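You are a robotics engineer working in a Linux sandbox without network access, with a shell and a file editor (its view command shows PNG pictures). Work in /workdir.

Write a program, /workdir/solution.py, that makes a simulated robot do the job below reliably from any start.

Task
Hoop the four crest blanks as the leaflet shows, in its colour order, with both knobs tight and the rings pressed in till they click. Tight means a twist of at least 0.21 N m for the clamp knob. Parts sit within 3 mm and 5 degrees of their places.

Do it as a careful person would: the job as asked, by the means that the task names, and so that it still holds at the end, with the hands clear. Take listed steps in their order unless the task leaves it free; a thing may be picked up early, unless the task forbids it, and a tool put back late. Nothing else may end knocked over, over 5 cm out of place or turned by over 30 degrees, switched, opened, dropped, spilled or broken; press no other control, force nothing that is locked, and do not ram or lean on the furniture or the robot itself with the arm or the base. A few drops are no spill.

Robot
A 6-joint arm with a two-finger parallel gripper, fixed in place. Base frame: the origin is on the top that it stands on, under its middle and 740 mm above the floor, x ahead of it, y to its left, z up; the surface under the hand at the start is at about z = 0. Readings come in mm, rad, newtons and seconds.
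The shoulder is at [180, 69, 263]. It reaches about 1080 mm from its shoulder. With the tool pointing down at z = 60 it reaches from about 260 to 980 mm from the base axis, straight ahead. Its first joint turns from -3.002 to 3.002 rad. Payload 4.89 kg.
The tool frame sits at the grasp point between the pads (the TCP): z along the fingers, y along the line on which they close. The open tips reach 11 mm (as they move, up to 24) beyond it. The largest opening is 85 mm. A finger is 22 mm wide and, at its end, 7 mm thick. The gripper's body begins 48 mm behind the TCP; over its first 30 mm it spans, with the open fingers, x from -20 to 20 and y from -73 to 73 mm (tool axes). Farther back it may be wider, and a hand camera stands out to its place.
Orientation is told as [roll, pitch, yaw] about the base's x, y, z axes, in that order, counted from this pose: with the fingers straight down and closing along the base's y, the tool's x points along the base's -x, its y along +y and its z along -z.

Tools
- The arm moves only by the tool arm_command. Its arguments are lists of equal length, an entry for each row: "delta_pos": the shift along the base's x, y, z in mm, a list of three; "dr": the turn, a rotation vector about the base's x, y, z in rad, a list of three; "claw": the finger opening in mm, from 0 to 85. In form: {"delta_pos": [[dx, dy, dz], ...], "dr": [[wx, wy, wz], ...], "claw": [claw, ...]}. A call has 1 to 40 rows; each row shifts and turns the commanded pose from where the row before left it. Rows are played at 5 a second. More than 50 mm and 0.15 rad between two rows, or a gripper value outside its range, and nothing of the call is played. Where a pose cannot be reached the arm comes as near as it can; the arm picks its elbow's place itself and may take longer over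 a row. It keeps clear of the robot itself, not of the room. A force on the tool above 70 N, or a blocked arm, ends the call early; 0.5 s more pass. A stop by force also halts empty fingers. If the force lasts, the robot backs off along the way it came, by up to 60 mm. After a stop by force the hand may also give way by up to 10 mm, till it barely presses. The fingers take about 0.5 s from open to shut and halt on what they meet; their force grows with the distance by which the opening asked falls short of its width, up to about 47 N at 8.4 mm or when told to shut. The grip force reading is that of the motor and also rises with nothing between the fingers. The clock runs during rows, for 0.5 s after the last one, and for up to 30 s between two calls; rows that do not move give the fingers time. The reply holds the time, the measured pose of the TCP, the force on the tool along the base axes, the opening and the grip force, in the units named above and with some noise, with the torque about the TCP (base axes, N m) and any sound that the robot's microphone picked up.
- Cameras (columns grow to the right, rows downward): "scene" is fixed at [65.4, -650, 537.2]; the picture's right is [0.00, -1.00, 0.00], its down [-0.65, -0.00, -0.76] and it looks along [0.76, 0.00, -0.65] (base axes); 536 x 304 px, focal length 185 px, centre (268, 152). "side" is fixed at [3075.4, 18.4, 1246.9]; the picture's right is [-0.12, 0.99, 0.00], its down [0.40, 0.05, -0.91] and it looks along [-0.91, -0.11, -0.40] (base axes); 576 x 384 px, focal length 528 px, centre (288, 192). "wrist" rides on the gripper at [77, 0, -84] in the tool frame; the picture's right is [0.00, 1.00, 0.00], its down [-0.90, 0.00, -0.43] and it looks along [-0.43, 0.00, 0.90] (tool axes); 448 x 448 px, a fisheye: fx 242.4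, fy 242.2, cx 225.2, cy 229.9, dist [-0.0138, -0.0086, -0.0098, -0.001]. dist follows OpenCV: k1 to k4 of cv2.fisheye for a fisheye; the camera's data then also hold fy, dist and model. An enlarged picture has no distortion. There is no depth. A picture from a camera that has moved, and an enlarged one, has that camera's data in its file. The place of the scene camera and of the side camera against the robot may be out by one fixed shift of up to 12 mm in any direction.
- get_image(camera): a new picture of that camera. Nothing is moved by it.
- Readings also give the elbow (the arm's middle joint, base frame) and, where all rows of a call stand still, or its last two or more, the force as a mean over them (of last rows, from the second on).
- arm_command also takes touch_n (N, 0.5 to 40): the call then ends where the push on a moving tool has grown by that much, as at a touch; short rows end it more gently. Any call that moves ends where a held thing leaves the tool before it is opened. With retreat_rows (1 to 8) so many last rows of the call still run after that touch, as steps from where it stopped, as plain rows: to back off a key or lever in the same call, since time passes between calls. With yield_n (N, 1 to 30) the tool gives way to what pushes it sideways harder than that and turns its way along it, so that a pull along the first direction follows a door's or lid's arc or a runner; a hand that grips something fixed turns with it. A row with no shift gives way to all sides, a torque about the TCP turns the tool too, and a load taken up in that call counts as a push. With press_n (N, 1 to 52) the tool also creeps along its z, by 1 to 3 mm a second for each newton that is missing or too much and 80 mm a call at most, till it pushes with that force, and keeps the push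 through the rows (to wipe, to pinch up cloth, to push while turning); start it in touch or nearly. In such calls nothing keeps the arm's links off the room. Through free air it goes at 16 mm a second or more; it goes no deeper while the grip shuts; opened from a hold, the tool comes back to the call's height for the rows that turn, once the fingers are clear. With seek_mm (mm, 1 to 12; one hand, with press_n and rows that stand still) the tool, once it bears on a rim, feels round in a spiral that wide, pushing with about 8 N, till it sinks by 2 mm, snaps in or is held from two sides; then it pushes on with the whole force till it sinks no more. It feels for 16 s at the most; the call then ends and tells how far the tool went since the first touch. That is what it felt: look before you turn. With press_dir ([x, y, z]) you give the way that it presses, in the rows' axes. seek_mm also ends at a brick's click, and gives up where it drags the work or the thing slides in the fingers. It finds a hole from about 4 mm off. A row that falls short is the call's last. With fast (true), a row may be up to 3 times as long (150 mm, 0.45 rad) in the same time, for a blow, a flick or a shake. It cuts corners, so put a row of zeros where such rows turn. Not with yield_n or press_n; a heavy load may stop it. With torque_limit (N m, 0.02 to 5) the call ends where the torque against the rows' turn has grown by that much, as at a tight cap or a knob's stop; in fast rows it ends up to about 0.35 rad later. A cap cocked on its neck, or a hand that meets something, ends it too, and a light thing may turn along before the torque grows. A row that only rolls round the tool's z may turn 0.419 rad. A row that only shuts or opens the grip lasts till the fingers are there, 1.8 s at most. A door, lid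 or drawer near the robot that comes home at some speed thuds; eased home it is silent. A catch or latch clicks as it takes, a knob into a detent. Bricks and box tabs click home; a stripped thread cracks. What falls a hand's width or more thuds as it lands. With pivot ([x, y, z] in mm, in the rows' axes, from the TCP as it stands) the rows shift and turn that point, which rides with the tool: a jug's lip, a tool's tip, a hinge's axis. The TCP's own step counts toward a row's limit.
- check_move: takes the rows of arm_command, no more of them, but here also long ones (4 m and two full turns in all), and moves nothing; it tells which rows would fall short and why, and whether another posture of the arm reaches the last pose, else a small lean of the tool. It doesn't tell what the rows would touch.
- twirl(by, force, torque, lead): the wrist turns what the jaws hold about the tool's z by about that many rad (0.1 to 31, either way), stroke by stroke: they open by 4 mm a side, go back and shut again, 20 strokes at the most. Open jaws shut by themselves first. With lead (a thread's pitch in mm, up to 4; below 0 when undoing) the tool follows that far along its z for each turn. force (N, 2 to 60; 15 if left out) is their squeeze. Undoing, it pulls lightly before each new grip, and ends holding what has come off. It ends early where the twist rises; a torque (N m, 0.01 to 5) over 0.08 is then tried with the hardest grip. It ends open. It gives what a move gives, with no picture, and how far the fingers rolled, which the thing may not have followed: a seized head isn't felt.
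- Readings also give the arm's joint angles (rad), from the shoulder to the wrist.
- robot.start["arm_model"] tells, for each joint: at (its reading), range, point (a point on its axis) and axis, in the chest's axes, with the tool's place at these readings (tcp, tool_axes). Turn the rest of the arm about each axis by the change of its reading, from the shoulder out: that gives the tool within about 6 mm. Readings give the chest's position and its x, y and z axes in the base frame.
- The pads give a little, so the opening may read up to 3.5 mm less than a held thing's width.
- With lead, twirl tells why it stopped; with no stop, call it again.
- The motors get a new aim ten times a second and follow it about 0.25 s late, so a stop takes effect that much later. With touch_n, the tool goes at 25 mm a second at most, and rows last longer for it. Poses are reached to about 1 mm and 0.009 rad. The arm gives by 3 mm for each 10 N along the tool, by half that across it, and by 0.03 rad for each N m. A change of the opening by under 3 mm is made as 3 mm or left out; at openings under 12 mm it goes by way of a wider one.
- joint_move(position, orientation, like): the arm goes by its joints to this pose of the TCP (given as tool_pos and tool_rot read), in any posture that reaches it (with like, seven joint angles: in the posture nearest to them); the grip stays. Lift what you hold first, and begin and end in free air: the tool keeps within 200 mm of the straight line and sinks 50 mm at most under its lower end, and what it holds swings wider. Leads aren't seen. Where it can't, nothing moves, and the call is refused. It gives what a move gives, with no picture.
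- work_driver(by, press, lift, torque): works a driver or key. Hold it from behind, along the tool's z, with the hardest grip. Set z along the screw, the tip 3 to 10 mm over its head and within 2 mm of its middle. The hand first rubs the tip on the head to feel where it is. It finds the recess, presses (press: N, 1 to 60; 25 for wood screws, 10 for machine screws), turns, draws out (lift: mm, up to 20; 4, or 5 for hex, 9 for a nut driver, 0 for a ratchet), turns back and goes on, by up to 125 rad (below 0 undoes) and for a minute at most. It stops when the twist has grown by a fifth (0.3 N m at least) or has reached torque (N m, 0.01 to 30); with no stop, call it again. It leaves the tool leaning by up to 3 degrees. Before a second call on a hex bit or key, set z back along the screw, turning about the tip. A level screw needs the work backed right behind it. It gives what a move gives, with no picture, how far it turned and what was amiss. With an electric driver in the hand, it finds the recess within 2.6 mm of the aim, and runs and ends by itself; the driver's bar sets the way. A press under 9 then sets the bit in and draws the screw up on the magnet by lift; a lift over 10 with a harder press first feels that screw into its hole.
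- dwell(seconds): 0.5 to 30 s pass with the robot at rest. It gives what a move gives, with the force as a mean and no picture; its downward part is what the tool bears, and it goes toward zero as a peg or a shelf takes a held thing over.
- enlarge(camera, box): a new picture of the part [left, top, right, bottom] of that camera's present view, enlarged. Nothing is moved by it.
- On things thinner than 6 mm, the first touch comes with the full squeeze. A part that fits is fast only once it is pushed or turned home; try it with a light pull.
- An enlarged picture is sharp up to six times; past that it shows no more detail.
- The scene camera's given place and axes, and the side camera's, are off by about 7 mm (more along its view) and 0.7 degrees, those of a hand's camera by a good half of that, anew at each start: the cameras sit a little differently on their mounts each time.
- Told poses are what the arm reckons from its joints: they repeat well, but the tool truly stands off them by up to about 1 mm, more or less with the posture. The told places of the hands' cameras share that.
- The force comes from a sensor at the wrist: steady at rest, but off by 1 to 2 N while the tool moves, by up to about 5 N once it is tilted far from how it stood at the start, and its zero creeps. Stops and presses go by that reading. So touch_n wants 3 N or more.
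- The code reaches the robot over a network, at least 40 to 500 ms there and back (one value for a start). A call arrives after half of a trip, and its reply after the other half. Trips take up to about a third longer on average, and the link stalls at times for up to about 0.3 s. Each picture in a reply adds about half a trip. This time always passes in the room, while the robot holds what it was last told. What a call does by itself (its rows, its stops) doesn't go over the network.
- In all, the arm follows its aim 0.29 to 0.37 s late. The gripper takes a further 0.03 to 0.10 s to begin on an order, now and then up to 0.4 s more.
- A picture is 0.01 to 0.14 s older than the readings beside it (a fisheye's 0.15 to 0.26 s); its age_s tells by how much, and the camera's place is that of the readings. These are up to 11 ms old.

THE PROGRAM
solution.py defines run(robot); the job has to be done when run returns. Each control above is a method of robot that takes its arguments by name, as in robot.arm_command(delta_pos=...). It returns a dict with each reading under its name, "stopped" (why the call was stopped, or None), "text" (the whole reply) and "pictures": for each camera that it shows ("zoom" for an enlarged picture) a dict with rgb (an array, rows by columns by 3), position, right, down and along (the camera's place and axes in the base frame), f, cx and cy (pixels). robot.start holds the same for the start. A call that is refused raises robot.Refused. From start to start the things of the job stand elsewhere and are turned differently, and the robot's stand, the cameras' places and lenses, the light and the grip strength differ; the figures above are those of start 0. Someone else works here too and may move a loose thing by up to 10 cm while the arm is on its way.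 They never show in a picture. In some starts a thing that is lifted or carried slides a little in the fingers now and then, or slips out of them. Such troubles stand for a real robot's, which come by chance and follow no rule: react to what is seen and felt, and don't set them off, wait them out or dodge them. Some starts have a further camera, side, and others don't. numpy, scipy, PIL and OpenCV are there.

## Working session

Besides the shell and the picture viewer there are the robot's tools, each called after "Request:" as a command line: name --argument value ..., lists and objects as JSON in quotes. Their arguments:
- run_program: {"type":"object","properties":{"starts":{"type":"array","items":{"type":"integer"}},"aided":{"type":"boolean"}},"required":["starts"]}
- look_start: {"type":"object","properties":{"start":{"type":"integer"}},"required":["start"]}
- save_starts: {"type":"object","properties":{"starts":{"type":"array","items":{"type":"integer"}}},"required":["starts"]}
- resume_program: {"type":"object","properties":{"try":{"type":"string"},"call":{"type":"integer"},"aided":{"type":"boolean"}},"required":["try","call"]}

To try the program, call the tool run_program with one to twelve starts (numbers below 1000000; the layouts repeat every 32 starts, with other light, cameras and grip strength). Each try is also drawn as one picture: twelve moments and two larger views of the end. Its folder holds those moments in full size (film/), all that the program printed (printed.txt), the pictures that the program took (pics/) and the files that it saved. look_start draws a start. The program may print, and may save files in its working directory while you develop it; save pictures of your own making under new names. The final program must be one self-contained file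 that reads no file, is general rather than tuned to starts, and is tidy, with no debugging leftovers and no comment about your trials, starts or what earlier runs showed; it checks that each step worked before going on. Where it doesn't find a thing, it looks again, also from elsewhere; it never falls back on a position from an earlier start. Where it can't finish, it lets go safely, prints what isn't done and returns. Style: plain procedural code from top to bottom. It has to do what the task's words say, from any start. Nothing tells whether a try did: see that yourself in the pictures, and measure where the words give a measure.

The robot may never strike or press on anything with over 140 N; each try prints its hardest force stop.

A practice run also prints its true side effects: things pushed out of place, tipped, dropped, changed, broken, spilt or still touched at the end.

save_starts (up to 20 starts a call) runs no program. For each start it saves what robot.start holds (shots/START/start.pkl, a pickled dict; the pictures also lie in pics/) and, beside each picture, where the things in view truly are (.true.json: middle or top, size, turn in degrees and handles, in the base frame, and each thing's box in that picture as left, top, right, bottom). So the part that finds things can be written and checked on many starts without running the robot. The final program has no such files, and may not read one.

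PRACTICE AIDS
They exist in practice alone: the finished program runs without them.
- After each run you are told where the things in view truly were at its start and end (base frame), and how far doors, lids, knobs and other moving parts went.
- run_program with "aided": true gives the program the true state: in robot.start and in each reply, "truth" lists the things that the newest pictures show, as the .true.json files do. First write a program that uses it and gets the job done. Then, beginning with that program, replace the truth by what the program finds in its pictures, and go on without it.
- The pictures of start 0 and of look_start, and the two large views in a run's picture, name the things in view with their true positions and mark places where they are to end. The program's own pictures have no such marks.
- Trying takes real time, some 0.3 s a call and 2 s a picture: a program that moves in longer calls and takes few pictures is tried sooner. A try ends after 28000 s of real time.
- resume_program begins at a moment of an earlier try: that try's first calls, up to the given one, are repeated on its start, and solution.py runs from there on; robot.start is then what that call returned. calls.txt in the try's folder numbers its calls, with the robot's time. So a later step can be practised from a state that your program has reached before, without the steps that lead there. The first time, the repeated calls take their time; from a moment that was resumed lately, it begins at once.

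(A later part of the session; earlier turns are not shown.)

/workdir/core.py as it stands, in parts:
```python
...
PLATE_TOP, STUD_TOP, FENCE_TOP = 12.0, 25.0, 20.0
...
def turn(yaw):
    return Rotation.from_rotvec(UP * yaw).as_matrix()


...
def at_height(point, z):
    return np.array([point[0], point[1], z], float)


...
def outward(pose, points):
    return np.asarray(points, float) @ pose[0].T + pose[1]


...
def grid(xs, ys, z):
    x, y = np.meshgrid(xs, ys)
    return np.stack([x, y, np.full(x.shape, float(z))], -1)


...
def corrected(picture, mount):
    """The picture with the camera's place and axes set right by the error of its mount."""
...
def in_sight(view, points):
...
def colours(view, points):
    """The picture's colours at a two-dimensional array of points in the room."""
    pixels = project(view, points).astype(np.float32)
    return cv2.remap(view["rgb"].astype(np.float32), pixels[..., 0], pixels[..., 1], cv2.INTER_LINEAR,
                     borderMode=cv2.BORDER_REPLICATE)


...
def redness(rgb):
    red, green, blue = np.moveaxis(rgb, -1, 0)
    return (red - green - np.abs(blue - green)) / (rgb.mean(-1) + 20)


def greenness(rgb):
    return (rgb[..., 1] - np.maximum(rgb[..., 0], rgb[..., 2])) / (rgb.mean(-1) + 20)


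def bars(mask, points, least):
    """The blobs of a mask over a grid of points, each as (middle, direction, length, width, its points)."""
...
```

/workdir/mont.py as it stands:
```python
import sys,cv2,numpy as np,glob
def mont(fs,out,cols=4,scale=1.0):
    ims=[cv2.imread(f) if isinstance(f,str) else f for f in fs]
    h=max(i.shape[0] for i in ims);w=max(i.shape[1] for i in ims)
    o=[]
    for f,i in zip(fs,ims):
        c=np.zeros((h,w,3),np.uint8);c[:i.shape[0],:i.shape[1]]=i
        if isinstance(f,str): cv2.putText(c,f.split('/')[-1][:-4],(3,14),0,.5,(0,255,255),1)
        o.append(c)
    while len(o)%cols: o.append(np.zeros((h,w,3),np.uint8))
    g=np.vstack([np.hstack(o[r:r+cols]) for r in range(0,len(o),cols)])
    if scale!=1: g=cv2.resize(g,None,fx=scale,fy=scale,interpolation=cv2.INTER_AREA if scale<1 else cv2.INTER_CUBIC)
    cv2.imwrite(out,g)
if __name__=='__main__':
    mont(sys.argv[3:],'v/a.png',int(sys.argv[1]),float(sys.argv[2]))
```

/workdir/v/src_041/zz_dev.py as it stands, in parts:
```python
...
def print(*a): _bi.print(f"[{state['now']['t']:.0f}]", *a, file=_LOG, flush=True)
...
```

Request:
run_program --starts '[22,23,24,25,26,27,28,29,30,31]'

```text
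start 22: the program ran to its end; ended at 1022 s after 434 calls; force stops 0; side effects: none; picture: runs/042_start22/film.png
truly, at the start (base frame, mm): crest frame middle [243.0, -479.0, 20.0], turned 81.0 degrees; backing disc middle [460.0, -803.0, 20.0], turned 99.0 degrees; crest blank middle [395.0, -194.0, 21.0], turned 92.0 degrees; backing disc middle [386.0, -814.0, 20.0], turned 99.0 degrees; crest blank middle [545.0, -190.0, 21.0], turned 92.0 degrees; backing disc middle [312.0, -825.0, 20.0], turned 99.0 degrees; crest blank middle [320.0, -197.0, 21.0], turned 92.0 degrees; backing disc middle [237.0, -837.0, 20.0], turned 99.0 degrees; crest blank middle [470.0, -192.0, 21.0], turned 92.0 degrees; clamp knob middle [519.0, -621.0, 11.0], turned -112.0 degrees; clamp knob middle [454.0, -91.0, 11.0], turned -95.0 degrees; hoop ring middle [579.0, -754.0, 7.0], turned -49.0 degrees; hoop ring middle [473.0, -501.0, 7.0], turned 146.0 degrees; hoop ring middle [476.0, -401.0, 7.0], turned -76.0 degrees; hoop ring middle [453.0, -307.0, 7.0], turned -61.0 degrees; blank board middle [432.0, -193.0, 10.0], turned 92.0 degrees
truly, at the end (base frame, mm): crest frame middle [375.0, -500.0, 20.0], turned 90.0 degrees; backing disc middle [374.0, -534.0, 18.0], turned 80.0 degrees; crest blank middle [374.0, -603.0, 21.0], turned 52.0 degrees; backing disc middle [375.0, -602.0, 18.0], turned 86.0 degrees; crest blank middle [374.0, -534.0, 21.0], turned 38.0 degrees; backing disc middle [376.0, -467.0, 18.0], turned 90.0 degrees; crest blank middle [375.0, -466.0, 21.0], turned 63.0 degrees; backing disc middle [376.0, -399.0, 18.0], turned 96.0 degrees; crest blank middle [376.0, -398.0, 21.0], turned 44.0 degrees; clamp knob middle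 [363.0, -668.0, 28.0], turned -97.0 degrees; clamp knob middle [363.0, -332.0, 28.0], turned -115.0 degrees; hoop ring middle [375.0, -398.0, 30.0], turned -76.0 degrees; hoop ring middle [375.0, -602.0, 30.0], turned 119.0 degrees; hoop ring middle [375.0, -534.0, 30.0], turned -108.0 degrees; hoop ring middle [375.0, -466.0, 30.0], turned -131.0 degrees; frame rest middle [243.0, -479.0, 6.0], turned 81.0 degrees

start 23: the program ran to its end; ended at 927 s after 397 calls; force stops 0; side effects: none; picture: runs/042_start23/film.png
truly, at the start (base frame, mm): crest frame middle [517.0, 191.0, 20.0], turned 45.0 degrees; backing disc middle [503.0, -190.0, 20.0], turned 50.0 degrees; crest blank middle [726.0, 411.0, 21.0], turned 44.0 degrees; backing disc middle [446.0, -141.0, 20.0], turned 50.0 degrees; crest blank middle [831.0, 304.0, 21.0], turned 44.0 degrees; backing disc middle [389.0, -93.0, 20.0], turned 50.0 degrees; crest blank middle [674.0, 465.0, 21.0], turned 44.0 degrees; backing disc middle [332.0, -44.0, 20.0], turned 50.0 degrees; crest blank middle [778.0, 358.0, 21.0], turned 44.0 degrees; clamp knob middle [315.0, -174.0, 11.0], turned 170.0 degrees; clamp knob middle [942.0, 332.0, 11.0], turned -89.0 degrees; hoop ring middle [565.0, -49.0, 7.0], turned 132.0 degrees; hoop ring middle [445.0, 241.0, 7.0], turned -61.0 degrees; hoop ring middle [776.0, 115.0, 7.0], turned -44.0 degrees; hoop ring middle [627.0, 1.0, 7.0], turned -122.0 degrees; hooping leaflet middle [341.0, 354.0, 133.0], turned 44.0 degrees
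truly, at the end (base frame, mm): crest frame middle [583.0, 123.0, 20.0], turned 45.0 degrees; backing disc middle [655.0, 196.0, 18.0], turned 134.0 degrees; crest blank middle [512.0, 51.0, 21.0], turned 68.0 degrees; crest blank middle [560.0, 99.0, 21.0], turned 77.0 degrees; crest blank middle [607.0, 148.0, 21.0], turned 61.0 degrees; crest blank middle [656.0, 195.0, 21.0], turned 72.0 degrees; clamp knob middle [456.0, 13.0, 28.0], turned -129.0 degrees; clamp knob middle [694.0, 251.0, 28.0], turned -71.0 degrees; hoop ring middle [511.0, 51.0, 30.0], turned -163.0 degrees; hoop ring middle [655.0, 195.0, 30.0], turned -22.0 degrees; hoop ring middle [607.0, 147.0, 30.0], turned 3.0 degrees; hoop ring middle [559.0, 99.0, 30.0], turned -64.0 degrees; frame rest middle [517.0, 191.0, 6.0], turned 45.0 degrees; blank board middle [752.0, 384.0, 10.0], turned 44.0 degrees; hooping leaflet middle [341.0, 354.0, 133.0], turned 44.0 degrees; backing board middle [417.0, -117.0, 10.0], turned 50.0 degrees

start 24: the program ran to its end; ended at 685 s after 299 calls; force stops 0; side effects: none; picture: runs/042_start24/film.png
truly, at the start (base frame, mm): crest frame middle [354.0, -522.0, 20.0], turned -99.0 degrees; backing disc middle [425.0, -888.0, 20.0], turned 89.0 degrees; crest blank middle [304.0, -276.0, 21.0], turned 88.0 degrees; backing disc middle [350.0, -887.0, 20.0], turned 89.0 degrees; crest blank middle [454.0, -281.0, 21.0], turned 88.0 degrees; backing disc middle [275.0, -886.0, 20.0], turned 89.0 degrees; crest blank middle [229.0, -273.0, 21.0], turned 88.0 degrees; backing disc middle [200.0, -884.0, 20.0], turned 89.0 degrees; crest blank middle [379.0, -279.0, 21.0], turned 88.0 degrees; clamp knob middle [182.0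, -737.0, 11.0], turned 133.0 degrees; clamp knob middle [218.0, -157.0, 11.0], turned 71.0 degrees; hoop ring middle [400.0, -797.0, 7.0], turned 77.0 degrees; hoop ring middle [466.0, -685.0, 7.0], turned 24.0 degrees; hoop ring middle [468.0, -498.0, 7.0], turned -166.0 degrees; hoop ring middle [467.0, -380.0, 7.0], turned 105.0 degrees; blank board middle [342.0, -277.0, 10.0], turned 88.0 degrees
truly, at the end (base frame, mm): crest frame middle [354.0, -522.0, 20.0], turned -99.0 degrees; backing disc middle [425.0, -888.0, 20.0], turned 89.0 degrees; crest blank middle [304.0, -276.0, 21.0], turned 88.0 degrees; backing disc middle [350.0, -887.0, 20.0], turned 89.0 degrees; crest blank middle [454.0, -281.0, 21.0], turned 88.0 degrees; backing disc middle [275.0, -886.0, 20.0], turned 89.0 degrees; crest blank middle [229.0, -273.0, 21.0], turned 88.0 degrees; backing disc middle [200.0, -884.0, 20.0], turned 89.0 degrees; crest blank middle [379.0, -279.0, 21.0], turned 88.0 degrees; clamp knob middle [182.0, -737.0, 11.0], turned 133.0 degrees; clamp knob middle [218.0, -157.0, 11.0], turned 71.0 degrees; hoop ring middle [400.0, -797.0, 7.0], turned 77.0 degrees; hoop ring middle [466.0, -685.0, 7.0], turned 24.0 degrees; hoop ring middle [468.0, -498.0, 7.0], turned -166.0 degrees; hoop ring middle [467.0, -380.0, 7.0], turned 105.0 degrees; frame rest middle [215.0, -550.0, 6.0], turned 90.0 degrees
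Stopped: the plate with the red fence was not found
Not done: finding the plate and reading the leaflet, frame, knob 1, knob 2, finding the sockets, backing 1, backing 2, backing 3, backing 4, blank 1, blank 2, blank 3, blank 4, ring 1, ring 2, ring 3, ring 4

start 25: the program ran to its end; ended at 879 s after 399 calls; force stops 0; side effects: none; picture: runs/042_start25/film.png
truly, at the start (base frame, mm): crest frame middle [313.0, 513.0, 18.0], turned -137.0 degrees; backing disc middle [333.0, 885.0, 20.0], turned -129.0 degrees; crest blank middle [7.0, 402.0, 21.0], turned -137.0 degrees; backing disc middle [391.0, 837.0, 20.0], turned -129.0 degrees; crest blank middle [-96.0, 511.0, 21.0], turned -137.0 degrees; backing disc middle [449.0, 790.0, 20.0], turned -129.0 degrees; crest blank middle [59.0, 348.0, 21.0], turned -137.0 degrees; backing disc middle [507.0, 742.0, 20.0], turned -129.0 degrees; crest blank middle [-44.0, 457.0, 21.0], turned -137.0 degrees; clamp knob middle [75.0, 628.0, 11.0], turned 124.0 degrees; clamp knob middle [-36.0, 344.0, 11.0], turned -72.0 degrees; hoop ring middle [70.0, 742.0, 7.0], turned -77.0 degrees; hoop ring middle [239.0, 839.0, 7.0], turned 34.0 degrees; hoop ring middle [-126.0, 608.0, 7.0], turned 106.0 degrees; hoop ring middle [5.0, 676.0, 7.0], turned -141.0 degrees; hooping leaflet middle [468.0, 431.0, 133.0], turned -140.0 degrees
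truly, at the end (base frame, mm): crest frame middle [159.0, 618.0, 20.0], turned -135.0 degrees; backing disc middle [183.0, 641.0, 18.0], turned -148.0 degrees; crest blank middle [231.0, 690.0, 21.0], turned -169.0 degrees; backing disc middle [231.0, 690.0, 18.0], turned -144.0 degrees; crest blank middle [183.0, 641.0, 21.0], turned 177.0 degrees; backing disc middle [136.0, 593.0, 18.0], turned -139.0 degrees; crest blank middle [135.0, 594.0, 21.0], turned -159.0 degrees; backing disc middle [87.0, 546.0, 18.0], turned -134.0 degrees; crest blank middle [86.0, 546.0, 21.0], turned -178.0 degrees; clamp knob middle [286.0, 729.0, 28.0], turned 71.0 degrees; clamp knob middle [49.0, 491.0, 28.0], turned -64.0 degrees; hoop ring middle [183.0, 642.0, 30.0], turned -111.0 degrees; hoop ring middle [231.0, 690.0, 30.0], turned 10.0 degrees; hoop ring middle [87.0, 546.0, 30.0], turned 57.0 degrees; hoop ring middle [135.0, 594.0, 30.0], turned 180.0 degrees; blank board middle [-19.0, 429.0, 10.0], turned -137.0 degrees

start 26: the program ran to its end; ended at 907 s after 406 calls; force stops 0; side effects: none; picture: runs/042_start26/film.png
truly, at the start (base frame, mm): crest frame middle [542.0, -69.0, 16.0], turned -9.0 degrees; backing disc middle [237.0, -363.0, 20.0], turned 8.0 degrees; crest blank middle [856.0, -160.0, 21.0], turned -12.0 degrees; backing disc middle [228.0, -289.0, 20.0], turned 8.0 degrees; crest blank middle [825.0, -307.0, 21.0], turned -12.0 degrees; backing disc middle [218.0, -214.0, 20.0], turned 8.0 degrees; crest blank middle [871.0, -87.0, 21.0], turned -12.0 degrees; backing disc middle [208.0, -140.0, 20.0], turned 8.0 degrees; clamp knob middle [425.0, -339.0, 11.0], turned -141.0 degrees; clamp knob middle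 [553.0, -293.0, 11.0], turned -1.0 degrees; hoop ring middle [346.0, -305.0, 7.0], turned 37.0 degrees; hoop ring middle [503.0, -365.0, 7.0], turned 133.0 degrees; hoop ring middle [586.0, -384.0, 7.0], turned 4.0 degrees; hoop ring middle [685.0, -346.0, 7.0], turned -4.0 degrees; hooping leaflet middle [655.0, 109.0, 133.0], turned 3.0 degrees; frame rest middle [497.0, -104.0, 6.0], turned -5.0 degrees
truly, at the end (base frame, mm): crest frame middle [551.0, -225.0, 20.0], turned 0.0 degrees; backing disc middle [585.0, -224.0, 18.0], turned 91.0 degrees; crest blank middle [449.0, -225.0, 21.0], turned 9.0 degrees; backing disc middle [449.0, -226.0, 18.0], turned 90.0 degrees; crest blank middle [517.0, -224.0, 21.0], turned 19.0 degrees; backing disc middle [517.0, -224.0, 18.0], turned -151.0 degrees; crest blank middle [585.0, -224.0, 21.0], turned 4.0 degrees; backing disc middle [653.0, -224.0, 18.0], turned 30.0 degrees; crest blank middle [653.0, -225.0, 21.0], turned 10.0 degrees; clamp knob middle [382.0, -213.0, 28.0], turned -110.0 degrees; clamp knob middle [718.0, -213.0, 28.0], turned 70.0 degrees; hoop ring middle [449.0, -225.0, 30.0], turned 102.0 degrees; hoop ring middle [517.0, -225.0, 30.0], turned -174.0 degrees; hoop ring middle [653.0, -224.0, 30.0], turned 52.0 degrees; hoop ring middle [585.0, -225.0, 30.0], turned 36.0 degrees; frame rest middle [497.0, -104.0, 6.0], turned -5.0 degrees

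start 27: the program ran to its end; ended at 962 s after 406 calls; force stops 0; side effects: none; picture: runs/042_start27/film.png
truly, at the start (base frame, mm): crest frame middle [447.0, 198.0, 14.0], turned -119.0 degrees; backing disc middle [455.0, -143.0, 20.0], turned 48.0 degrees; crest blank middle [783.0, 349.0, 21.0], turned 45.0 degrees; backing disc middle [399.0, -94.0, 20.0], turned 48.0 degrees; crest blank middle [889.0, 243.0, 21.0], turned 45.0 degrees; backing disc middle [343.0, -44.0, 20.0], turned 48.0 degrees; crest blank middle [730.0, 402.0, 21.0], turned 45.0 degrees; backing disc middle [287.0, 6.0, 20.0], turned 48.0 degrees; crest blank middle [836.0, 296.0, 21.0], turned 45.0 degrees; clamp knob middle [588.0, 38.0, 11.0], turned -19.0 degrees; clamp knob middle [991.0, 310.0, 11.0], turned 56.0 degrees; hoop ring middle [382.0, -246.0, 7.0], turned -33.0 degrees; hoop ring middle [669.0, 108.0, 7.0], turned 60.0 degrees; hoop ring middle [696.0, -24.0, 7.0], turned -70.0 degrees; hoop ring middle [830.0, 176.0, 7.0], turned -1.0 degrees; backing board middle [371.0, -69.0, 10.0], turned 48.0 degrees
truly, at the end (base frame, mm): crest frame middle [583.0, 125.0, 20.0], turned 45.0 degrees; backing disc middle [608.0, 148.0, 18.0], turned 132.0 degrees; crest blank middle [510.0, 52.0, 21.0], turned 73.0 degrees; backing disc middle [511.0, 52.0, 18.0], turned 130.0 degrees; crest blank middle [559.0, 100.0, 21.0], turned 83.0 degrees; backing disc middle [559.0, 100.0, 18.0], turned 130.0 degrees; crest blank middle [607.0, 148.0, 21.0], turned 69.0 degrees; backing disc middle [655.0, 197.0, 18.0], turned 103.0 degrees; crest blank middle [654.0, 197.0, 21.0], turned 78.0 degrees; clamp knob middle [456.0, 14.0, 28.0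], turned 26.0 degrees; clamp knob middle [694.0, 251.0, 28.0], turned 72.0 degrees; hoop ring middle [655.0, 197.0, 30.0], turned 76.0 degrees; hoop ring middle [511.0, 52.0, 30.0], turned 142.0 degrees; hoop ring middle [559.0, 101.0, 30.0], turned -11.0 degrees; hoop ring middle [607.0, 149.0, 30.0], turned 41.0 degrees; frame rest middle [473.0, 147.0, 6.0], turned 50.0 degrees

start 28: the program ran to its end; ended at 978 s after 458 calls; force stops 0; side effects: none; picture: runs/042_start28/film.png
truly, at the start (base frame, mm): crest frame middle [558.0, -103.0, 20.0], turned 168.0 degrees; backing disc middle [248.0, -324.0, 20.0], turned -1.0 degrees; backing disc middle [248.0, -249.0, 20.0], turned -1.0 degrees; backing disc middle [249.0, -174.0, 20.0], turned -1.0 degrees; backing disc middle [250.0, -99.0, 20.0], turned -1.0 degrees; clamp knob middle [340.0, -387.0, 11.0], turned 2.0 degrees; clamp knob middle [785.0, -104.0, 11.0], turned 99.0 degrees; hoop ring middle [408.0, -320.0, 7.0], turned -62.0 degrees; hoop ring middle [746.0, -390.0, 7.0], turned 162.0 degrees; hoop ring middle [553.0, -369.0, 7.0], turned -38.0 degrees; hoop ring middle [739.0, -305.0, 7.0], turned 171.0 degrees; backing board middle [249.0, -212.0, 10.0], turned -1.0 degrees; frame rest middle [510.0, -122.0, 6.0], turned -4.0 degrees
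truly, at the end (base frame, mm): crest frame middle [550.0, -225.0, 20.0], turned 0.0 degrees; backing disc middle [584.0, -225.0, 18.0], turned 80.0 degrees; crest blank middle [448.0, -226.0, 21.0], turned 20.0 degrees; backing disc middle [449.0, -224.0, 18.0], turned 78.0 degrees; crest blank middle [516.0, -225.0, 21.0], turned 29.0 degrees; backing disc middle [516.0, -225.0, 18.0], turned 57.0 degrees; crest blank middle [584.0, -226.0, 21.0], turned 15.0 degrees; backing disc middle [652.0, -225.0, 18.0], turned 29.0 degrees; crest blank middle [652.0, -226.0, 21.0], turned 25.0 degrees; clamp knob middle [382.0, -213.0, 28.0], turned 35.0 degrees; clamp knob middle [718.0, -213.0, 28.0], turned 106.0 degrees; hoop ring middle [448.0, -225.0, 30.0], turned -9.0 degrees; hoop ring middle [652.0, -225.0, 30.0], turned -159.0 degrees; hoop ring middle [516.0, -225.0, 30.0], turned 12.0 degrees; hoop ring middle [584.0, -225.0, 30.0], turned -147.0 degrees; frame rest middle [510.0, -121.0, 6.0], turned -5.0 degrees

start 29: the program ran to its end; ended at 885 s after 396 calls; force stops 0; side effects: none; picture: runs/042_start29/film.png
truly, at the start (base frame, mm): crest frame middle [220.0, 527.0, 14.0], turned 46.0 degrees; backing disc middle [205.0, 953.0, 20.0], turned -138.0 degrees; crest blank middle [-68.0, 386.0, 21.0], turned -121.0 degrees; backing disc middle [255.0, 897.0, 20.0], turned -138.0 degrees; crest blank middle [-196.0, 464.0, 21.0], turned -121.0 degrees; backing disc middle [305.0, 841.0, 20.0], turned -138.0 degrees; crest blank middle [-4.0, 348.0, 21.0], turned -121.0 degrees; backing disc middle [355.0, 785.0, 20.0], turned -138.0 degrees; crest blank middle [-132.0, 425.0, 21.0], turned -121.0 degrees; clamp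 knob middle [143.0, 880.0, 11.0], turned 68.0 degrees; clamp knob middle [-210.0, 583.0, 11.0], turned -10.0 degrees; hoop ring middle [187.0, 817.0, 7.0], turned -72.0 degrees; hoop ring middle [124.0, 758.0, 7.0], turned 139.0 degrees; hoop ring middle [-6.0, 676.0, 7.0], turned -155.0 degrees; hoop ring middle [-89.0, 576.0, 7.0], turned -71.0 degrees; frame rest middle [161.0, 529.0, 6.0], turned -121.0 degrees
truly, at the end (base frame, mm): crest frame middle [88.0, 619.0, 20.0], turned -135.0 degrees; backing disc middle [17.0, 547.0, 18.0], turned -165.0 degrees; crest blank middle [161.0, 690.0, 21.0], turned -167.0 degrees; backing disc middle [64.0, 595.0, 18.0], turned -163.0 degrees; crest blank middle [112.0, 643.0, 21.0], turned 179.0 degrees; backing disc middle [161.0, 691.0, 18.0], turned -159.0 degrees; crest blank middle [65.0, 595.0, 21.0], turned -155.0 degrees; backing disc middle [113.0, 642.0, 18.0], turned -154.0 degrees; crest blank middle [15.0, 548.0, 21.0], turned -175.0 degrees; clamp knob middle [216.0, 729.0, 28.0], turned 83.0 degrees; clamp knob middle [-22.0, 491.0, 28.0], turned -19.0 degrees; hoop ring middle [16.0, 547.0, 30.0], turned -98.0 degrees; hoop ring middle [161.0, 691.0, 30.0], turned 57.0 degrees; hoop ring middle [112.0, 643.0, 30.0], turned 167.0 degrees; hoop ring middle [64.0, 595.0, 30.0], turned -118.0 degrees; frame rest middle [161.0, 529.0, 6.0], turned -121.0 degrees

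start 30: the program ran to its end; ended at 1048 s after 397 calls; force stops 0; side effects: none; picture: runs/042_start30/film.png
truly, at the start (base frame, mm): crest frame middle [493.0, 295.0, 8.0], turned -134.0 degrees; backing disc middle [448.0, -32.0, 20.0], turned 54.0 degrees; crest blank middle [822.0, 418.0, 21.0], turned 50.0 degrees; backing disc middle [387.0, 12.0, 20.0], turned 54.0 degrees; crest blank middle [937.0, 323.0, 21.0], turned 50.0 degrees; backing disc middle [326.0, 56.0, 20.0], turned 54.0 degrees; crest blank middle [764.0, 466.0, 21.0], turned 50.0 degrees; backing disc middle [265.0, 100.0, 20.0], turned 54.0 degrees; crest blank middle [880.0, 370.0, 21.0], turned 50.0 degrees; clamp knob middle [702.0, 25.0, 11.0], turned -114.0 degrees; clamp knob middle [780.0, 205.0, 11.0], turned -65.0 degrees; hoop ring middle [665.0, -38.0, 7.0], turned -66.0 degrees; hoop ring middle [599.0, 31.0, 7.0], turned 18.0 degrees; hoop ring middle [680.0, 115.0, 7.0], turned 67.0 degrees; hoop ring middle [793.0, 84.0, 7.0], turned 178.0 degrees; hooping leaflet middle [431.0, 484.0, 133.0], turned 46.0 degrees
truly, at the end (base frame, mm): crest frame middle [619.0, 159.0, 20.0], turned 45.0 degrees; backing disc middle [546.0, 87.0, 18.0], turned 124.0 degrees; crest blank middle [546.0, 87.0, 21.0], turned 75.0 degrees; backing disc middle [595.0, 135.0, 18.0], turned 121.0 degrees; crest blank middle [594.0, 135.0, 21.0], turned 84.0 degrees; backing disc middle [642.0, 183.0, 18.0], turned 117.0 degrees; crest blank middle [643.0, 183.0, 21.0], turned 71.0 degrees; backing disc middle [691.0, 231.0, 18.0], turned 73.0 degrees; crest blank middle [690.0, 231.0, 21.0], turned 80.0 degrees; clamp knob middle [491.0, 49.0, 28.0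], turned -92.0 degrees; clamp knob middle [729.0, 286.0, 28.0], turned -39.0 degrees; hoop ring middle [691.0, 231.0, 30.0], turned -5.0 degrees; hoop ring middle [546.0, 87.0, 30.0], turned 92.0 degrees; hoop ring middle [595.0, 135.0, 30.0], turned 148.0 degrees; hoop ring middle [643.0, 183.0, 30.0], turned -133.0 degrees; frame rest middle [541.0, 237.0, 6.0], turned 45.0 degrees

start 31: the program ran to its end; ended at 1074 s after 425 calls; force stops 0; side effects: none; picture: runs/042_start31/film.png
truly, at the start (base frame, mm): crest frame middle [572.0, -97.0, 20.0], turned 156.0 degrees; backing disc middle [246.0, -366.0, 20.0], turned 3.0 degrees; crest blank middle [822.0, -158.0, 21.0], turned 0.0 degrees; backing disc middle [243.0, -291.0, 20.0], turned 3.0 degrees; crest blank middle [823.0, -308.0, 21.0], turned 0.0 degrees; backing disc middle [239.0, -216.0, 20.0], turned 3.0 degrees; crest blank middle [822.0, -83.0, 21.0], turned 0.0 degrees; backing disc middle [235.0, -142.0, 20.0], turned 3.0 degrees; crest blank middle [822.0, -233.0, 21.0], turned 0.0 degrees; clamp knob middle [341.0, -374.0, 11.0], turned 148.0 degrees; clamp knob middle [473.0, -311.0, 11.0], turned 140.0 degrees; hoop ring middle [149.0, -362.0, 7.0], turned 87.0 degrees; hoop ring middle [499.0, -392.0, 7.0], turned -63.0 degrees; hoop ring middle [684.0, -360.0, 7.0], turned -54.0 degrees; hoop ring middle [918.0, -362.0, 7.0], turned 158.0 degrees; backing board middle [241.0, -254.0, 10.0], turned 3.0 degrees
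truly, at the end (base frame, mm): crest frame middle [549.0, -225.0, 20.0], turned 0.0 degrees; backing disc middle [652.0, -225.0, 18.0], turned 84.0 degrees; crest blank middle [448.0, -226.0, 21.0], turned 22.0 degrees; crest blank middle [515.0, -225.0, 21.0], turned 31.0 degrees; crest blank middle [583.0, -225.0, 21.0], turned 17.0 degrees; crest blank middle [652.0, -226.0, 21.0], turned 27.0 degrees; clamp knob middle [718.0, -213.0, 28.0], turned -147.0 degrees; clamp knob middle [382.0, -213.0, 28.0], turned 159.0 degrees; hoop ring middle [651.0, -226.0, 30.0], turned -170.0 degrees; hoop ring middle [447.0, -225.0, 30.0], turned -9.0 degrees; hoop ring middle [515.0, -225.0, 30.0], turned -13.0 degrees; hoop ring middle [583.0, -225.0, 30.0], turned -171.0 degrees; blank board middle [822.0, -196.0, 10.0], turned 0.0 degrees; frame rest middle [520.0, -96.0, 6.0], turned -11.0 degrees; hooping leaflet middle [471.0, 137.0, 133.0], turned -5.0 degrees
```

```bash
cd /workdir && cat ends.py && python3 ends.py runs/042_start2[235-9] runs/042_start3* && cp v/a.png v/b.png; for d in runs/042_*; do echo $d $(grep -c "snap" $d/calls.txt) snaps, $(grep -c "left the tool" $d/calls.txt) slips, $(grep -c twirl $d/calls.txt) twirls, $(cat $d/printed.txt | head -2 | cut -c1-80); done; sed -n 1,12p runs/042_start22/calls.txt | cut -c1-200
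```

```text
from PIL import Image
import glob,sys
fs=[d+'/film.png' for d in sys.argv[1:]]
W=Image.new('RGB',(1600,400*((len(fs)+3)//4)))
for i,f in enumerate(fs):
    im=Image.open(f); W.paste(im.crop((760,600,1160,1000)),((i%4)*400,(i//4)*400))
W.save('/workdir/v/a.png')
runs/042_start22 0 snaps, 0 slips, 4 twirls,
runs/042_start23 0 snaps, 0 slips, 4 twirls,
runs/042_start24 0 snaps, 0 slips, 0 twirls, Stopped: the plate with the red fence was not found Not done: finding the plate and reading the leaflet, frame, knob 1, knob 2, find
runs/042_start25 0 snaps, 0 slips, 4 twirls,
runs/042_start26 0 snaps, 0 slips, 4 twirls,
runs/042_start27 0 snaps, 0 slips, 4 twirls,
runs/042_start28 0 snaps, 0 slips, 4 twirls,
runs/042_start29 0 snaps, 0 slips, 4 twirls,
runs/042_start30 0 snaps, 0 slips, 4 twirls,
runs/042_start31 0 snaps, 0 slips, 4 twirls,
1 2.6 s arm_command
2 2.8 s get_image
3 7.4 s arm_command
4 7.7 s enlarge
5 8.0 s enlarge
6 14.0 s arm_command
7 14.2 s enlarge
8 14.5 s enlarge
9 18.3 s arm_command
10 18.5 s enlarge
11 24.5 s arm_command
12 24.7 s enlarge
```

View /workdir/runs/042_start24/film.png

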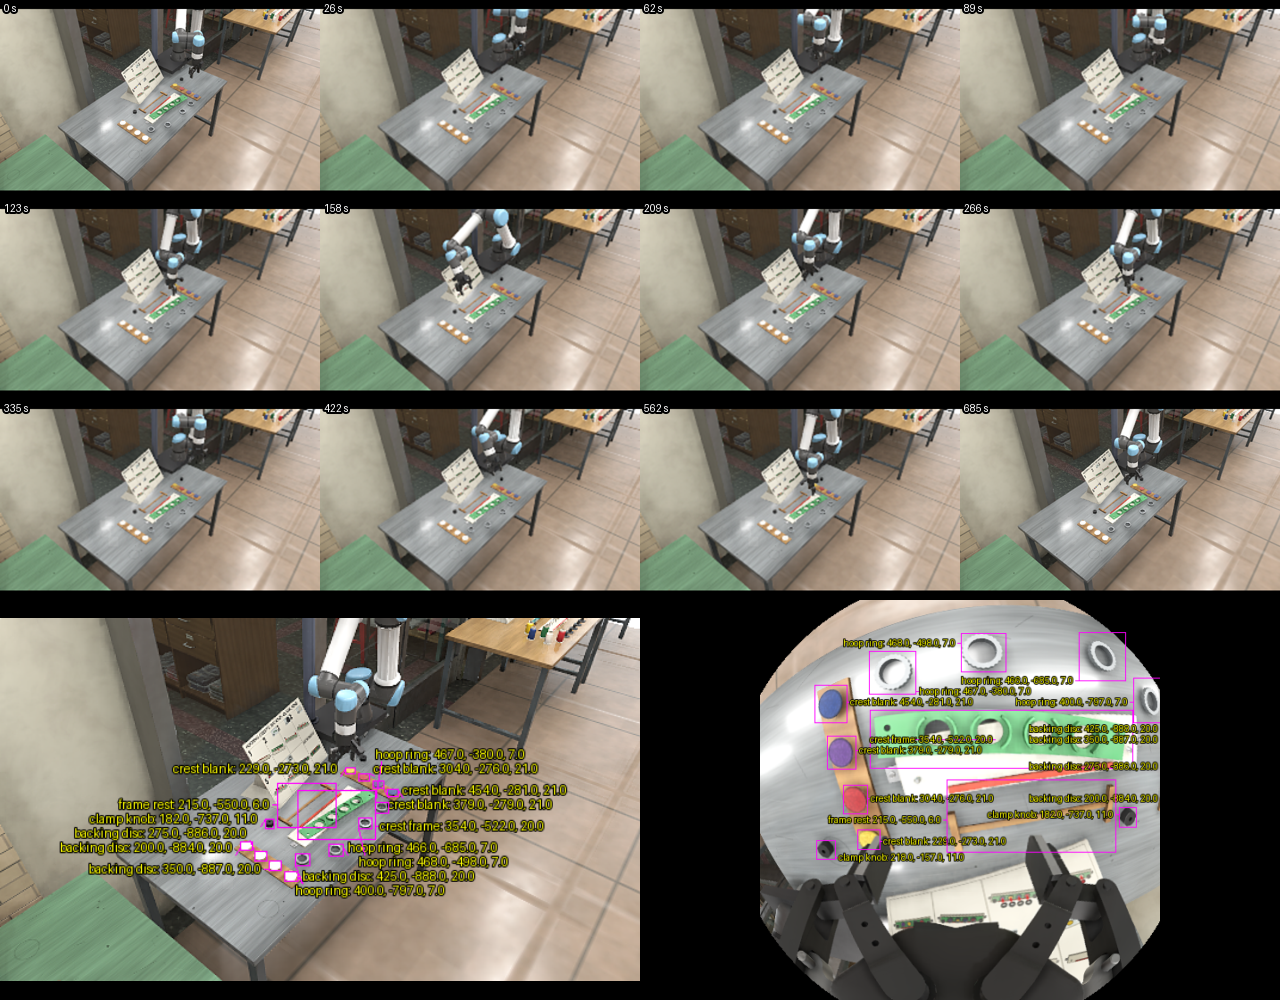

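View /workdir/v/b.png

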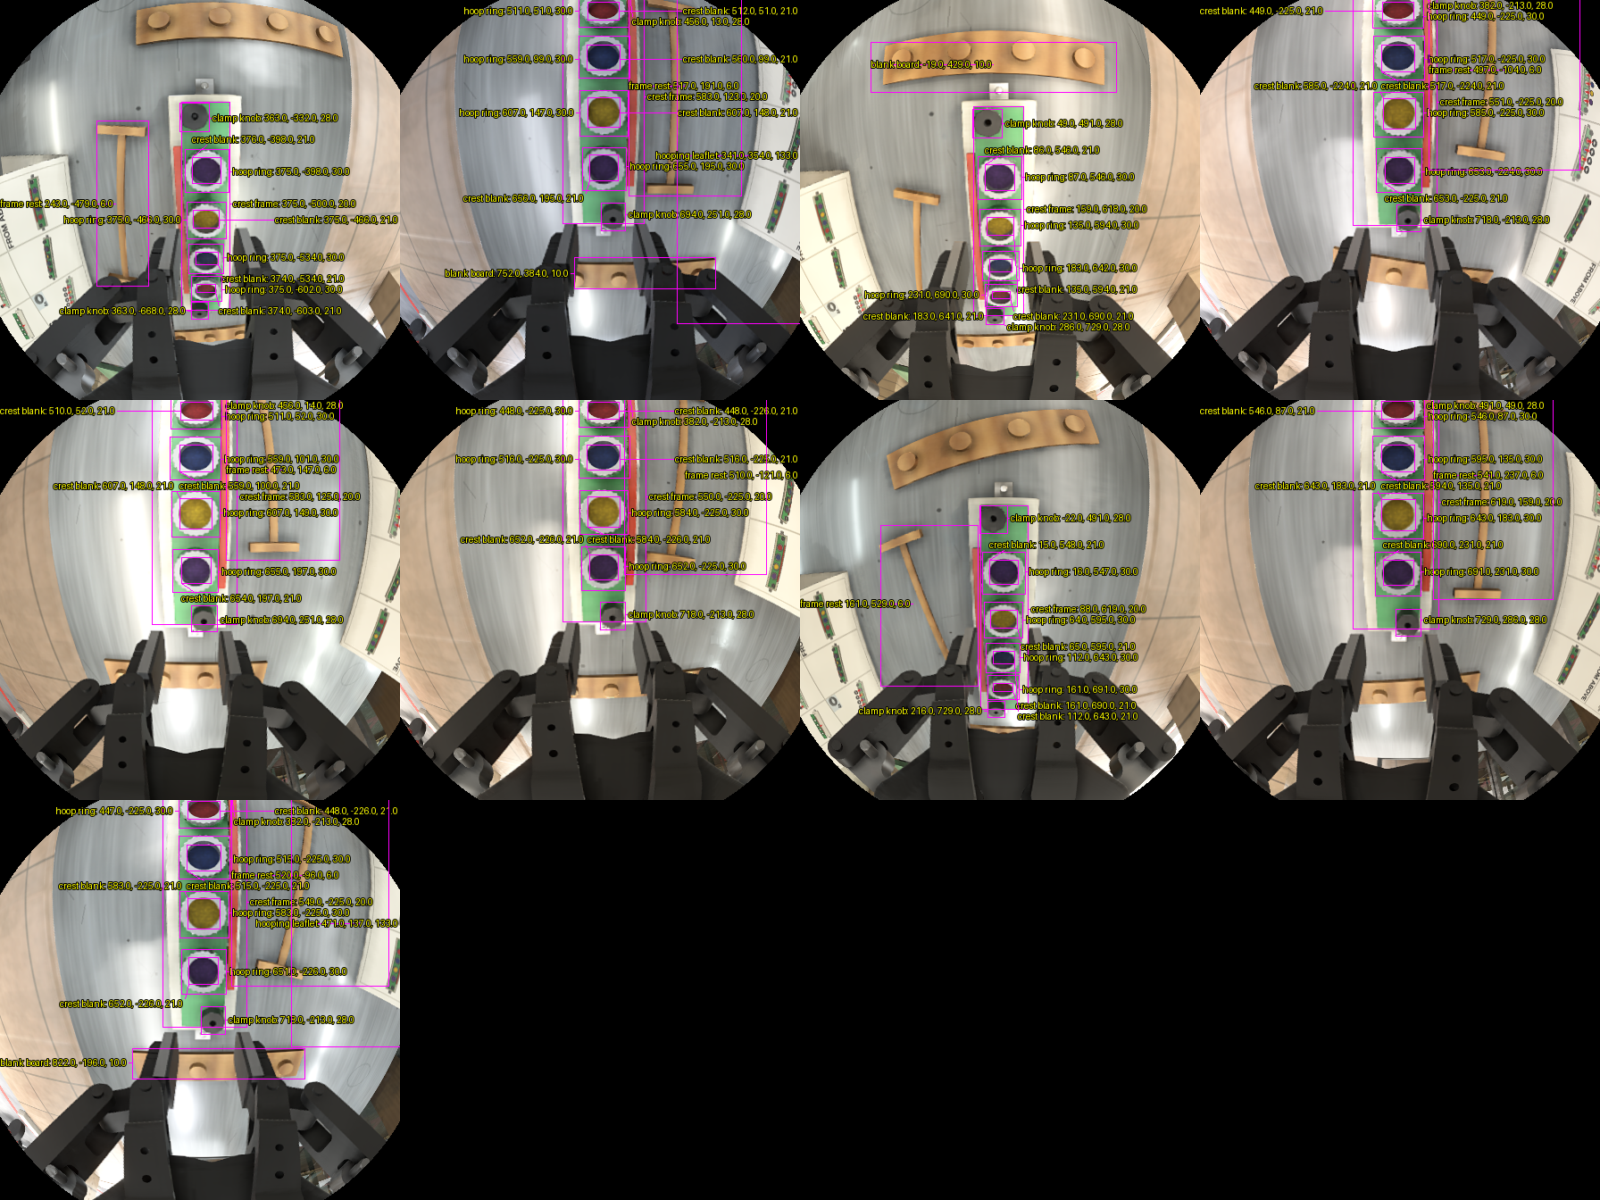

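```bash
cd /workdir && cp solution.py v/solution_042.py && ls runs/042_start24/pics | grep png | tr '\n' ' ' | cut -c1-1500; python3 mont.py 4 1 $(ls runs/042_start24/pics/*wrist.png | head -12)
```

```text
000_scene.png 000_side.png 000_wrist.png 002_wrist.png 005_wrist.png 008_wrist.png 011_wrist.png 014_wrist.png 017_wrist.png 020_wrist.png 022_wrist.png 026_wrist.png 028_wrist.png 031_wrist.png 034_wrist.png 037_wrist.png 040_wrist.png 043_wrist.png 046_zoom.png 047_zoom.png 050_zoom.png 051_zoom.png 053_zoom.png 056_zoom.png 058_zoom.png 061_zoom.png 063_wrist.png 066_wrist.png 068_wrist.png 071_wrist.png 073_wrist.png 075_zoom.png 078_zoom.png 080_zoom.png 082_zoom.png 085_zoom.png 087_zoom.png 090_wrist.png 092_wrist.png 095_zoom.png 096_zoom.png 098_zoom.png 099_zoom.png 102_zoom.png 104_zoom.png 107_zoom.png 109_zoom.png 111_wrist.png 114_wrist.png 116_wrist.png 118_wrist.png 121_wrist.png 123_zoom.png 125_zoom.png 127_zoom.png 130_zoom.png 132_zoom.png 134_zoom.png 136_wrist.png 139_wrist.png 141_wrist.png 144_zoom.png 145_zoom.png 147_zoom.png 148_zoom.png 150_zoom.png 153_zoom.png 155_zoom.png 157_zoom.png 159_wrist.png 162_wrist.png 164_wrist.png 166_wrist.png 168_wrist.png 170_zoom.png 173_zoom.png 175_zoom.png 177_zoom.png 179_zoom.png 181_zoom.png 184_wrist.png 186_wrist.png 188_wrist.png 191_zoom.png 192_zoom.png 194_zoom.png 195_zoom.png 197_zoom.png 199_zoom.png 202_zoom.png 204_zoom.png 206_wrist.png 208_wrist.png 210_wrist.png 213_wrist.png 215_wrist.png 217_zoom.png 219_zoom.png 221_zoom.png 223_zoom.png 225_zoom.png 228_zoom.png 230_wrist.png 232_wrist.png 234_wrist.png 237_zoom.png 238_zoom.png 240_zoom.png 241_zoom.png 243_zoom.png 245_zoom.png 247_zoom.
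```

View /workdir/v/a.png

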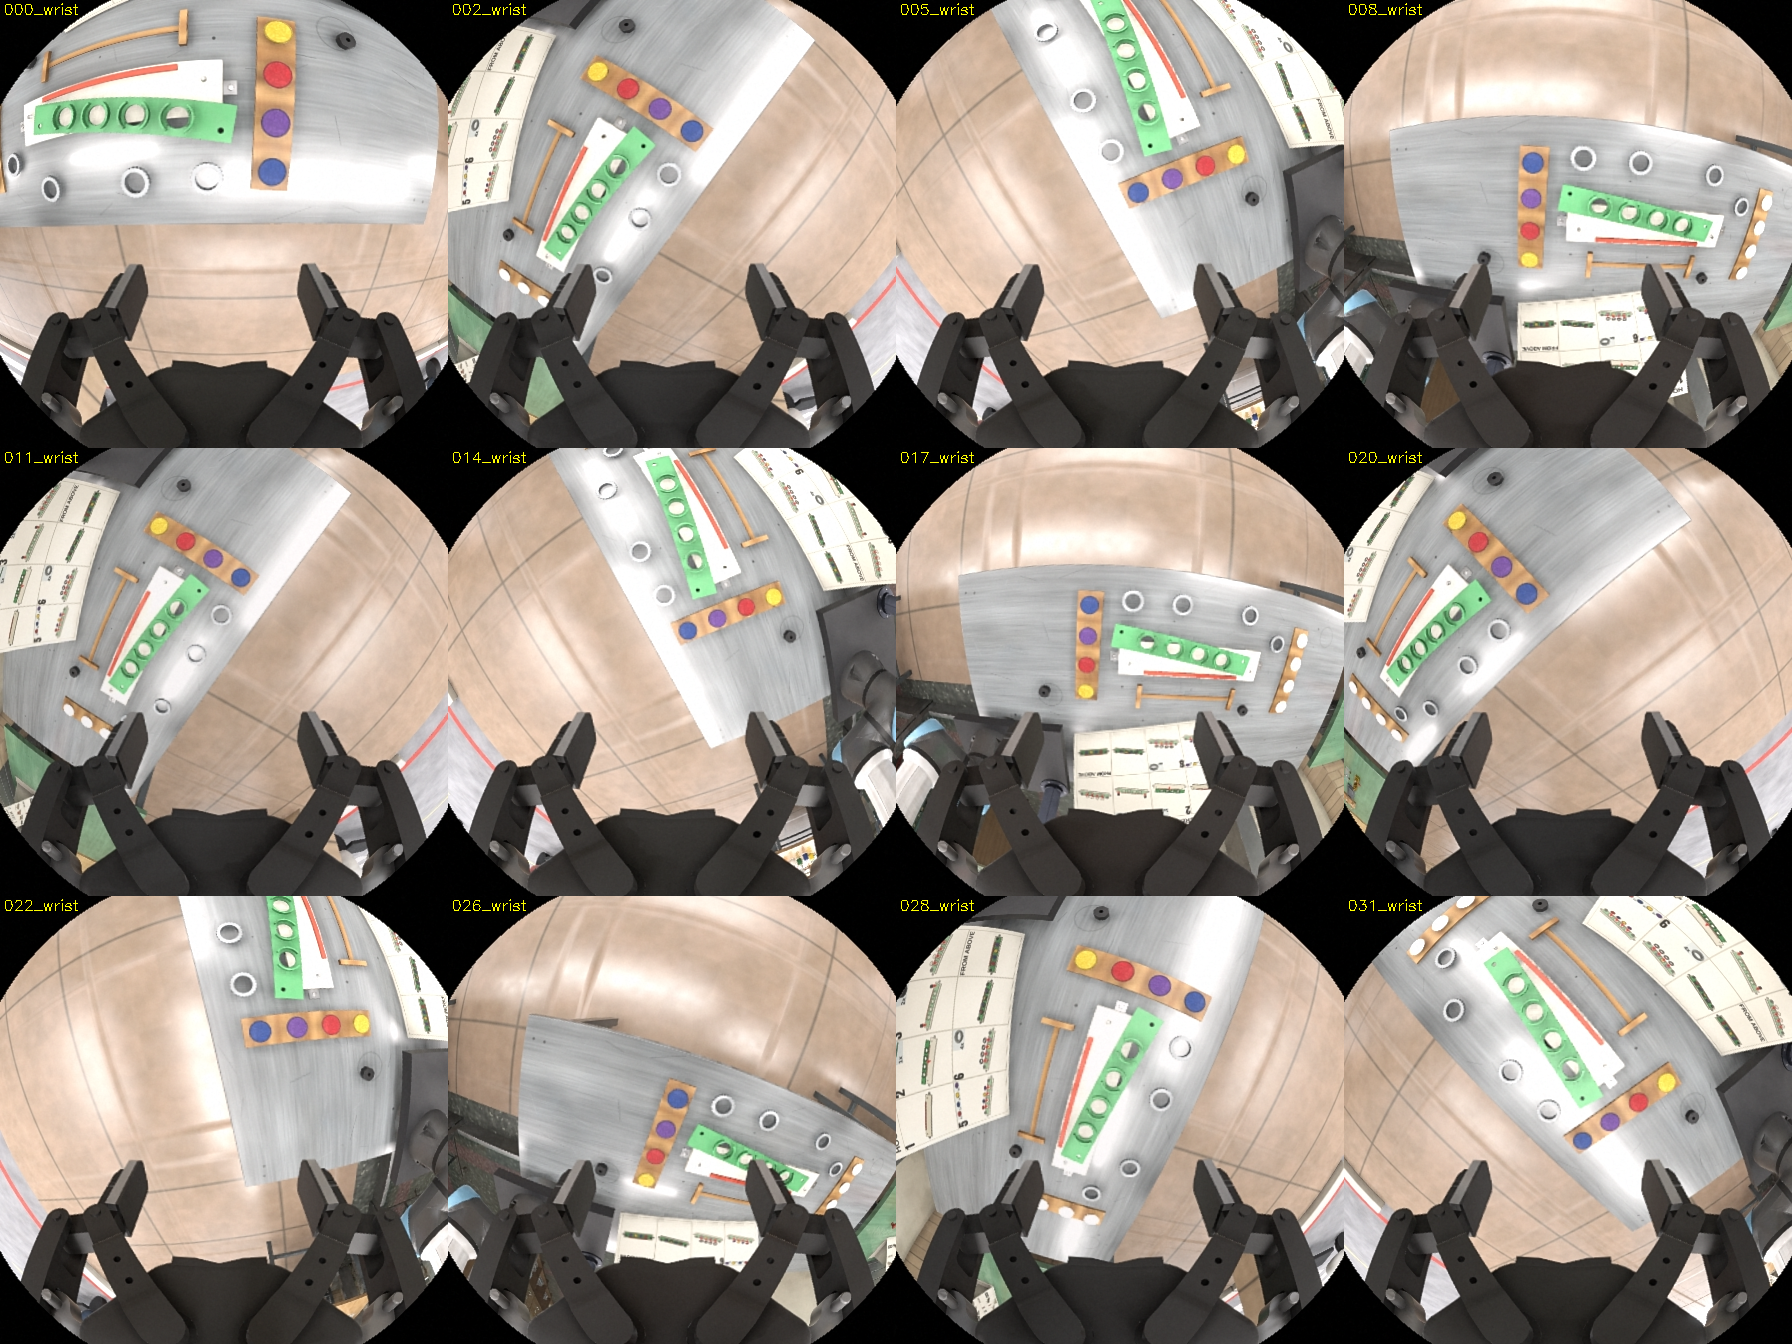

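```bash
cd /workdir && cat runs/042_start24/pics/002_wrist.json | head -c 900; echo; cat > t44.py <<'E'
# margins of the plate's side test on first wide pictures
import pickle,glob,re,json,cv2,sys,numpy as np,core
from core import *
np.set_printoptions(suppress=True,precision=0,linewidth=200)
d=pickle.load(open('runs/041_start18/dump.pkl','rb')); L=d['state']['lens']
def load(f):
    j=json.load(open(f[:-3]+'json')); j['rgb']=cv2.imread(f)[...,::-1]
    v=corrected(j,np.zeros(6)); R=v['axes'].T@L['axes']; v['hand']=(R,v['eye']-R@L['eye']); v['opening']=85; return v
def sides(view):
    steps=np.arange(-640,641,2.0); points=grid(steps+view['eye'][0],steps+view['eye'][1],FENCE_TOP-2); seen=in_sight(view,points)
    for middle,along,length,width,_ in bars((redness(colours(view,points))>0.3)&seen,points,150):
        if not(240<length<280 and width<24): continue
        out=[]
        for sign in (1,-1):
            r=turn(np.arctan2(sign*along[1],sign*along[0])); p=(r,at_height(middle-r[:,1]*35,0))
            face=outward(p,grid(np.arange(-175,176,5),np.arange(-32,19,5),PLATE_TOP)); rgb=colours(view,face); ok=in_sight(view,face)
            near_green=ndimage.binary_dilation(greenness(rgb)>0.08)
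            s=rgb.min(-1)[ok&~near_green]
            out.append((np.percentile(rgb.min(-1)[ok],20) if ok.sum()>300 else np.nan, np.percentile(s,20) if len(s)>50 else np.nan, np.percentile(s,50) if len(s)>50 else np.nan,len(s)))
        return round(length),np.array(sorted(out,key=lambda o:-o[2]))
for r in sys.argv[1:]:
    fs=sorted(glob.glob(r+'/pics/*wrist.png'))[1:(13 if 'start24' in r else 2)]
    for f in fs:
        s=sides(load(f)); print(r[5:],f[-13:-10],s and (s[0],*s[1]))
E
python3 t44.py runs/036_* runs/038_* runs/039_* runs/042_* | sed 's/array//g'
```

```text
{"position": [416.9, -289.8, 483.8], "right": [0.8275, 0.5614, -0.0025], "down": [0.5077, -0.7464, 0.4303], "along": [0.2398, -0.3574, -0.9027], "f": 242.4, "cx": 225.2, "cy": 229.9, "fy": 242.2, "dist": [-0.0138, -0.0086, -0.0098, -0.001], "model": "fisheye", "age_s": 0.217}
036_start100 002 (251, ([253., 253., 254., 781.]), ([158., 158., 167., 781.]))
036_start101 002 (249, ([242., 242., 245., 781.]), ([ 97.,  96., 144.,  55.]))
036_start102 002 (247, ([236., 236., 238., 781.]), ([139., 139., 162., 781.]))
036_start110 002 None
036_start96 002 None
036_start97 002 (251, ([228., 228., 233., 781.]), ([139., 140., 146., 777.]))
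036_start98 002 (249, ([208., 208., 215., 781.]), ([144., 144., 154., 781.]))
036_start99 002 None
038_start101 002 (249, ([241., 241., 245., 781.]), ([ 97.,  95., 146.,  55.]))
038_start103 002 None
038_start104 002 (248, ([189., 189., 196., 781.]), ([ 61.,  89., 118., 132.]))
038_start105 002 None
038_start106 002 (253, ([229., 229., 229., 781.]), ([109., 109., 125., 781.]))
038_start107 002 None
038_start108 002 (250, ([247., 247., 248., 781.]), ([ 99., 121., 150., 541.]))
038_start109 002 (249, ([210., 210., 216., 781.]), ([100., 106., 125., 221.]))
039_start16 002 (244, ([227., 227., 232., 781.]), ([110., 124., 146., 524.]))
039_start17 002 (248, ([253., 253., 254., 781.]), ([163., 163., 183., 781.]))
039_start18 002 (251, ([210., 210., 214., 781.]), ([123., 123., 133., 781.]))
039_start19 002 (246, ([204., 204., 208., 781.]), ([ 70., 100., 116., 215.]))
039_start20 002 (251, ([193., 193., 197., 781.]), ([103., 103., 115., 781.]))
039_start21 002 (249, ([232., 232., 237., 781.]), ([ 90., 110., 127., 320.]))
042_start22 002 (250, ([214., 214., 219., 778.]), ([109., 119., 128., 616.]))
042_start23 002 (253, ([213., 213., 217., 781.]), ([ 76.,  67., 104., 160.]))
042_start24 002 (246, ([127., 233., 250., 232.]), ([139., 139., 161., 781.]))
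042_start24 005 None
042_start24 008 (248, ([125., 234., 254., 227.]), ([150., 150., 176., 781.]))
042_start24 011 (248, ([124., 222., 240., 230.]), ([141., 141., 157., 781.]))
042_start24 014 (246, ([142., 252., 254., 244.]), ([157., 157., 175., 724.]))
042_start24 017 (246, ([128., 246., 254., 223.]), ([151., 151., 170., 781.]))
042_start24 020 (248, ([114., 234., 245., 218.]), ([133., 133., 163., 781.]))
042_start24 022 None
042_start24 026 None
042_start24 028 (247, ([138., 237., 251., 245.]), ([153., 153., 165., 781.]))
042_start24 031 (245, ([151., 245., 254., 260.]), ([157., 157., 173., 781.]))
042_start24 034 (247, ([142., 252., 254., 244.]), ([158., 158., 179., 781.]))
042_start25 002 None
042_start26 002 (250, ([238., 238., 244., 781.]), ([120., 119., 139., 730.]))
042_start27 002 (248, ([229., 229., 230., 781.]), ([122., 134., 151., 700.]))
042_start28 002 (252, ([217., 217., 222., 781.]), ([ 84.,  97., 121., 491.]))
042_start29 002 (248, ([200., 200., 204., 781.]), ([109., 109., 124., 781.]))
042_start30 002 (255, ([221., 221., 224., 781.]), ([115., 115., 134., 781.]))
042_start31 002 (251, ([214., 214., 219., 780.]), ([115., 115., 133., 467.]))
```

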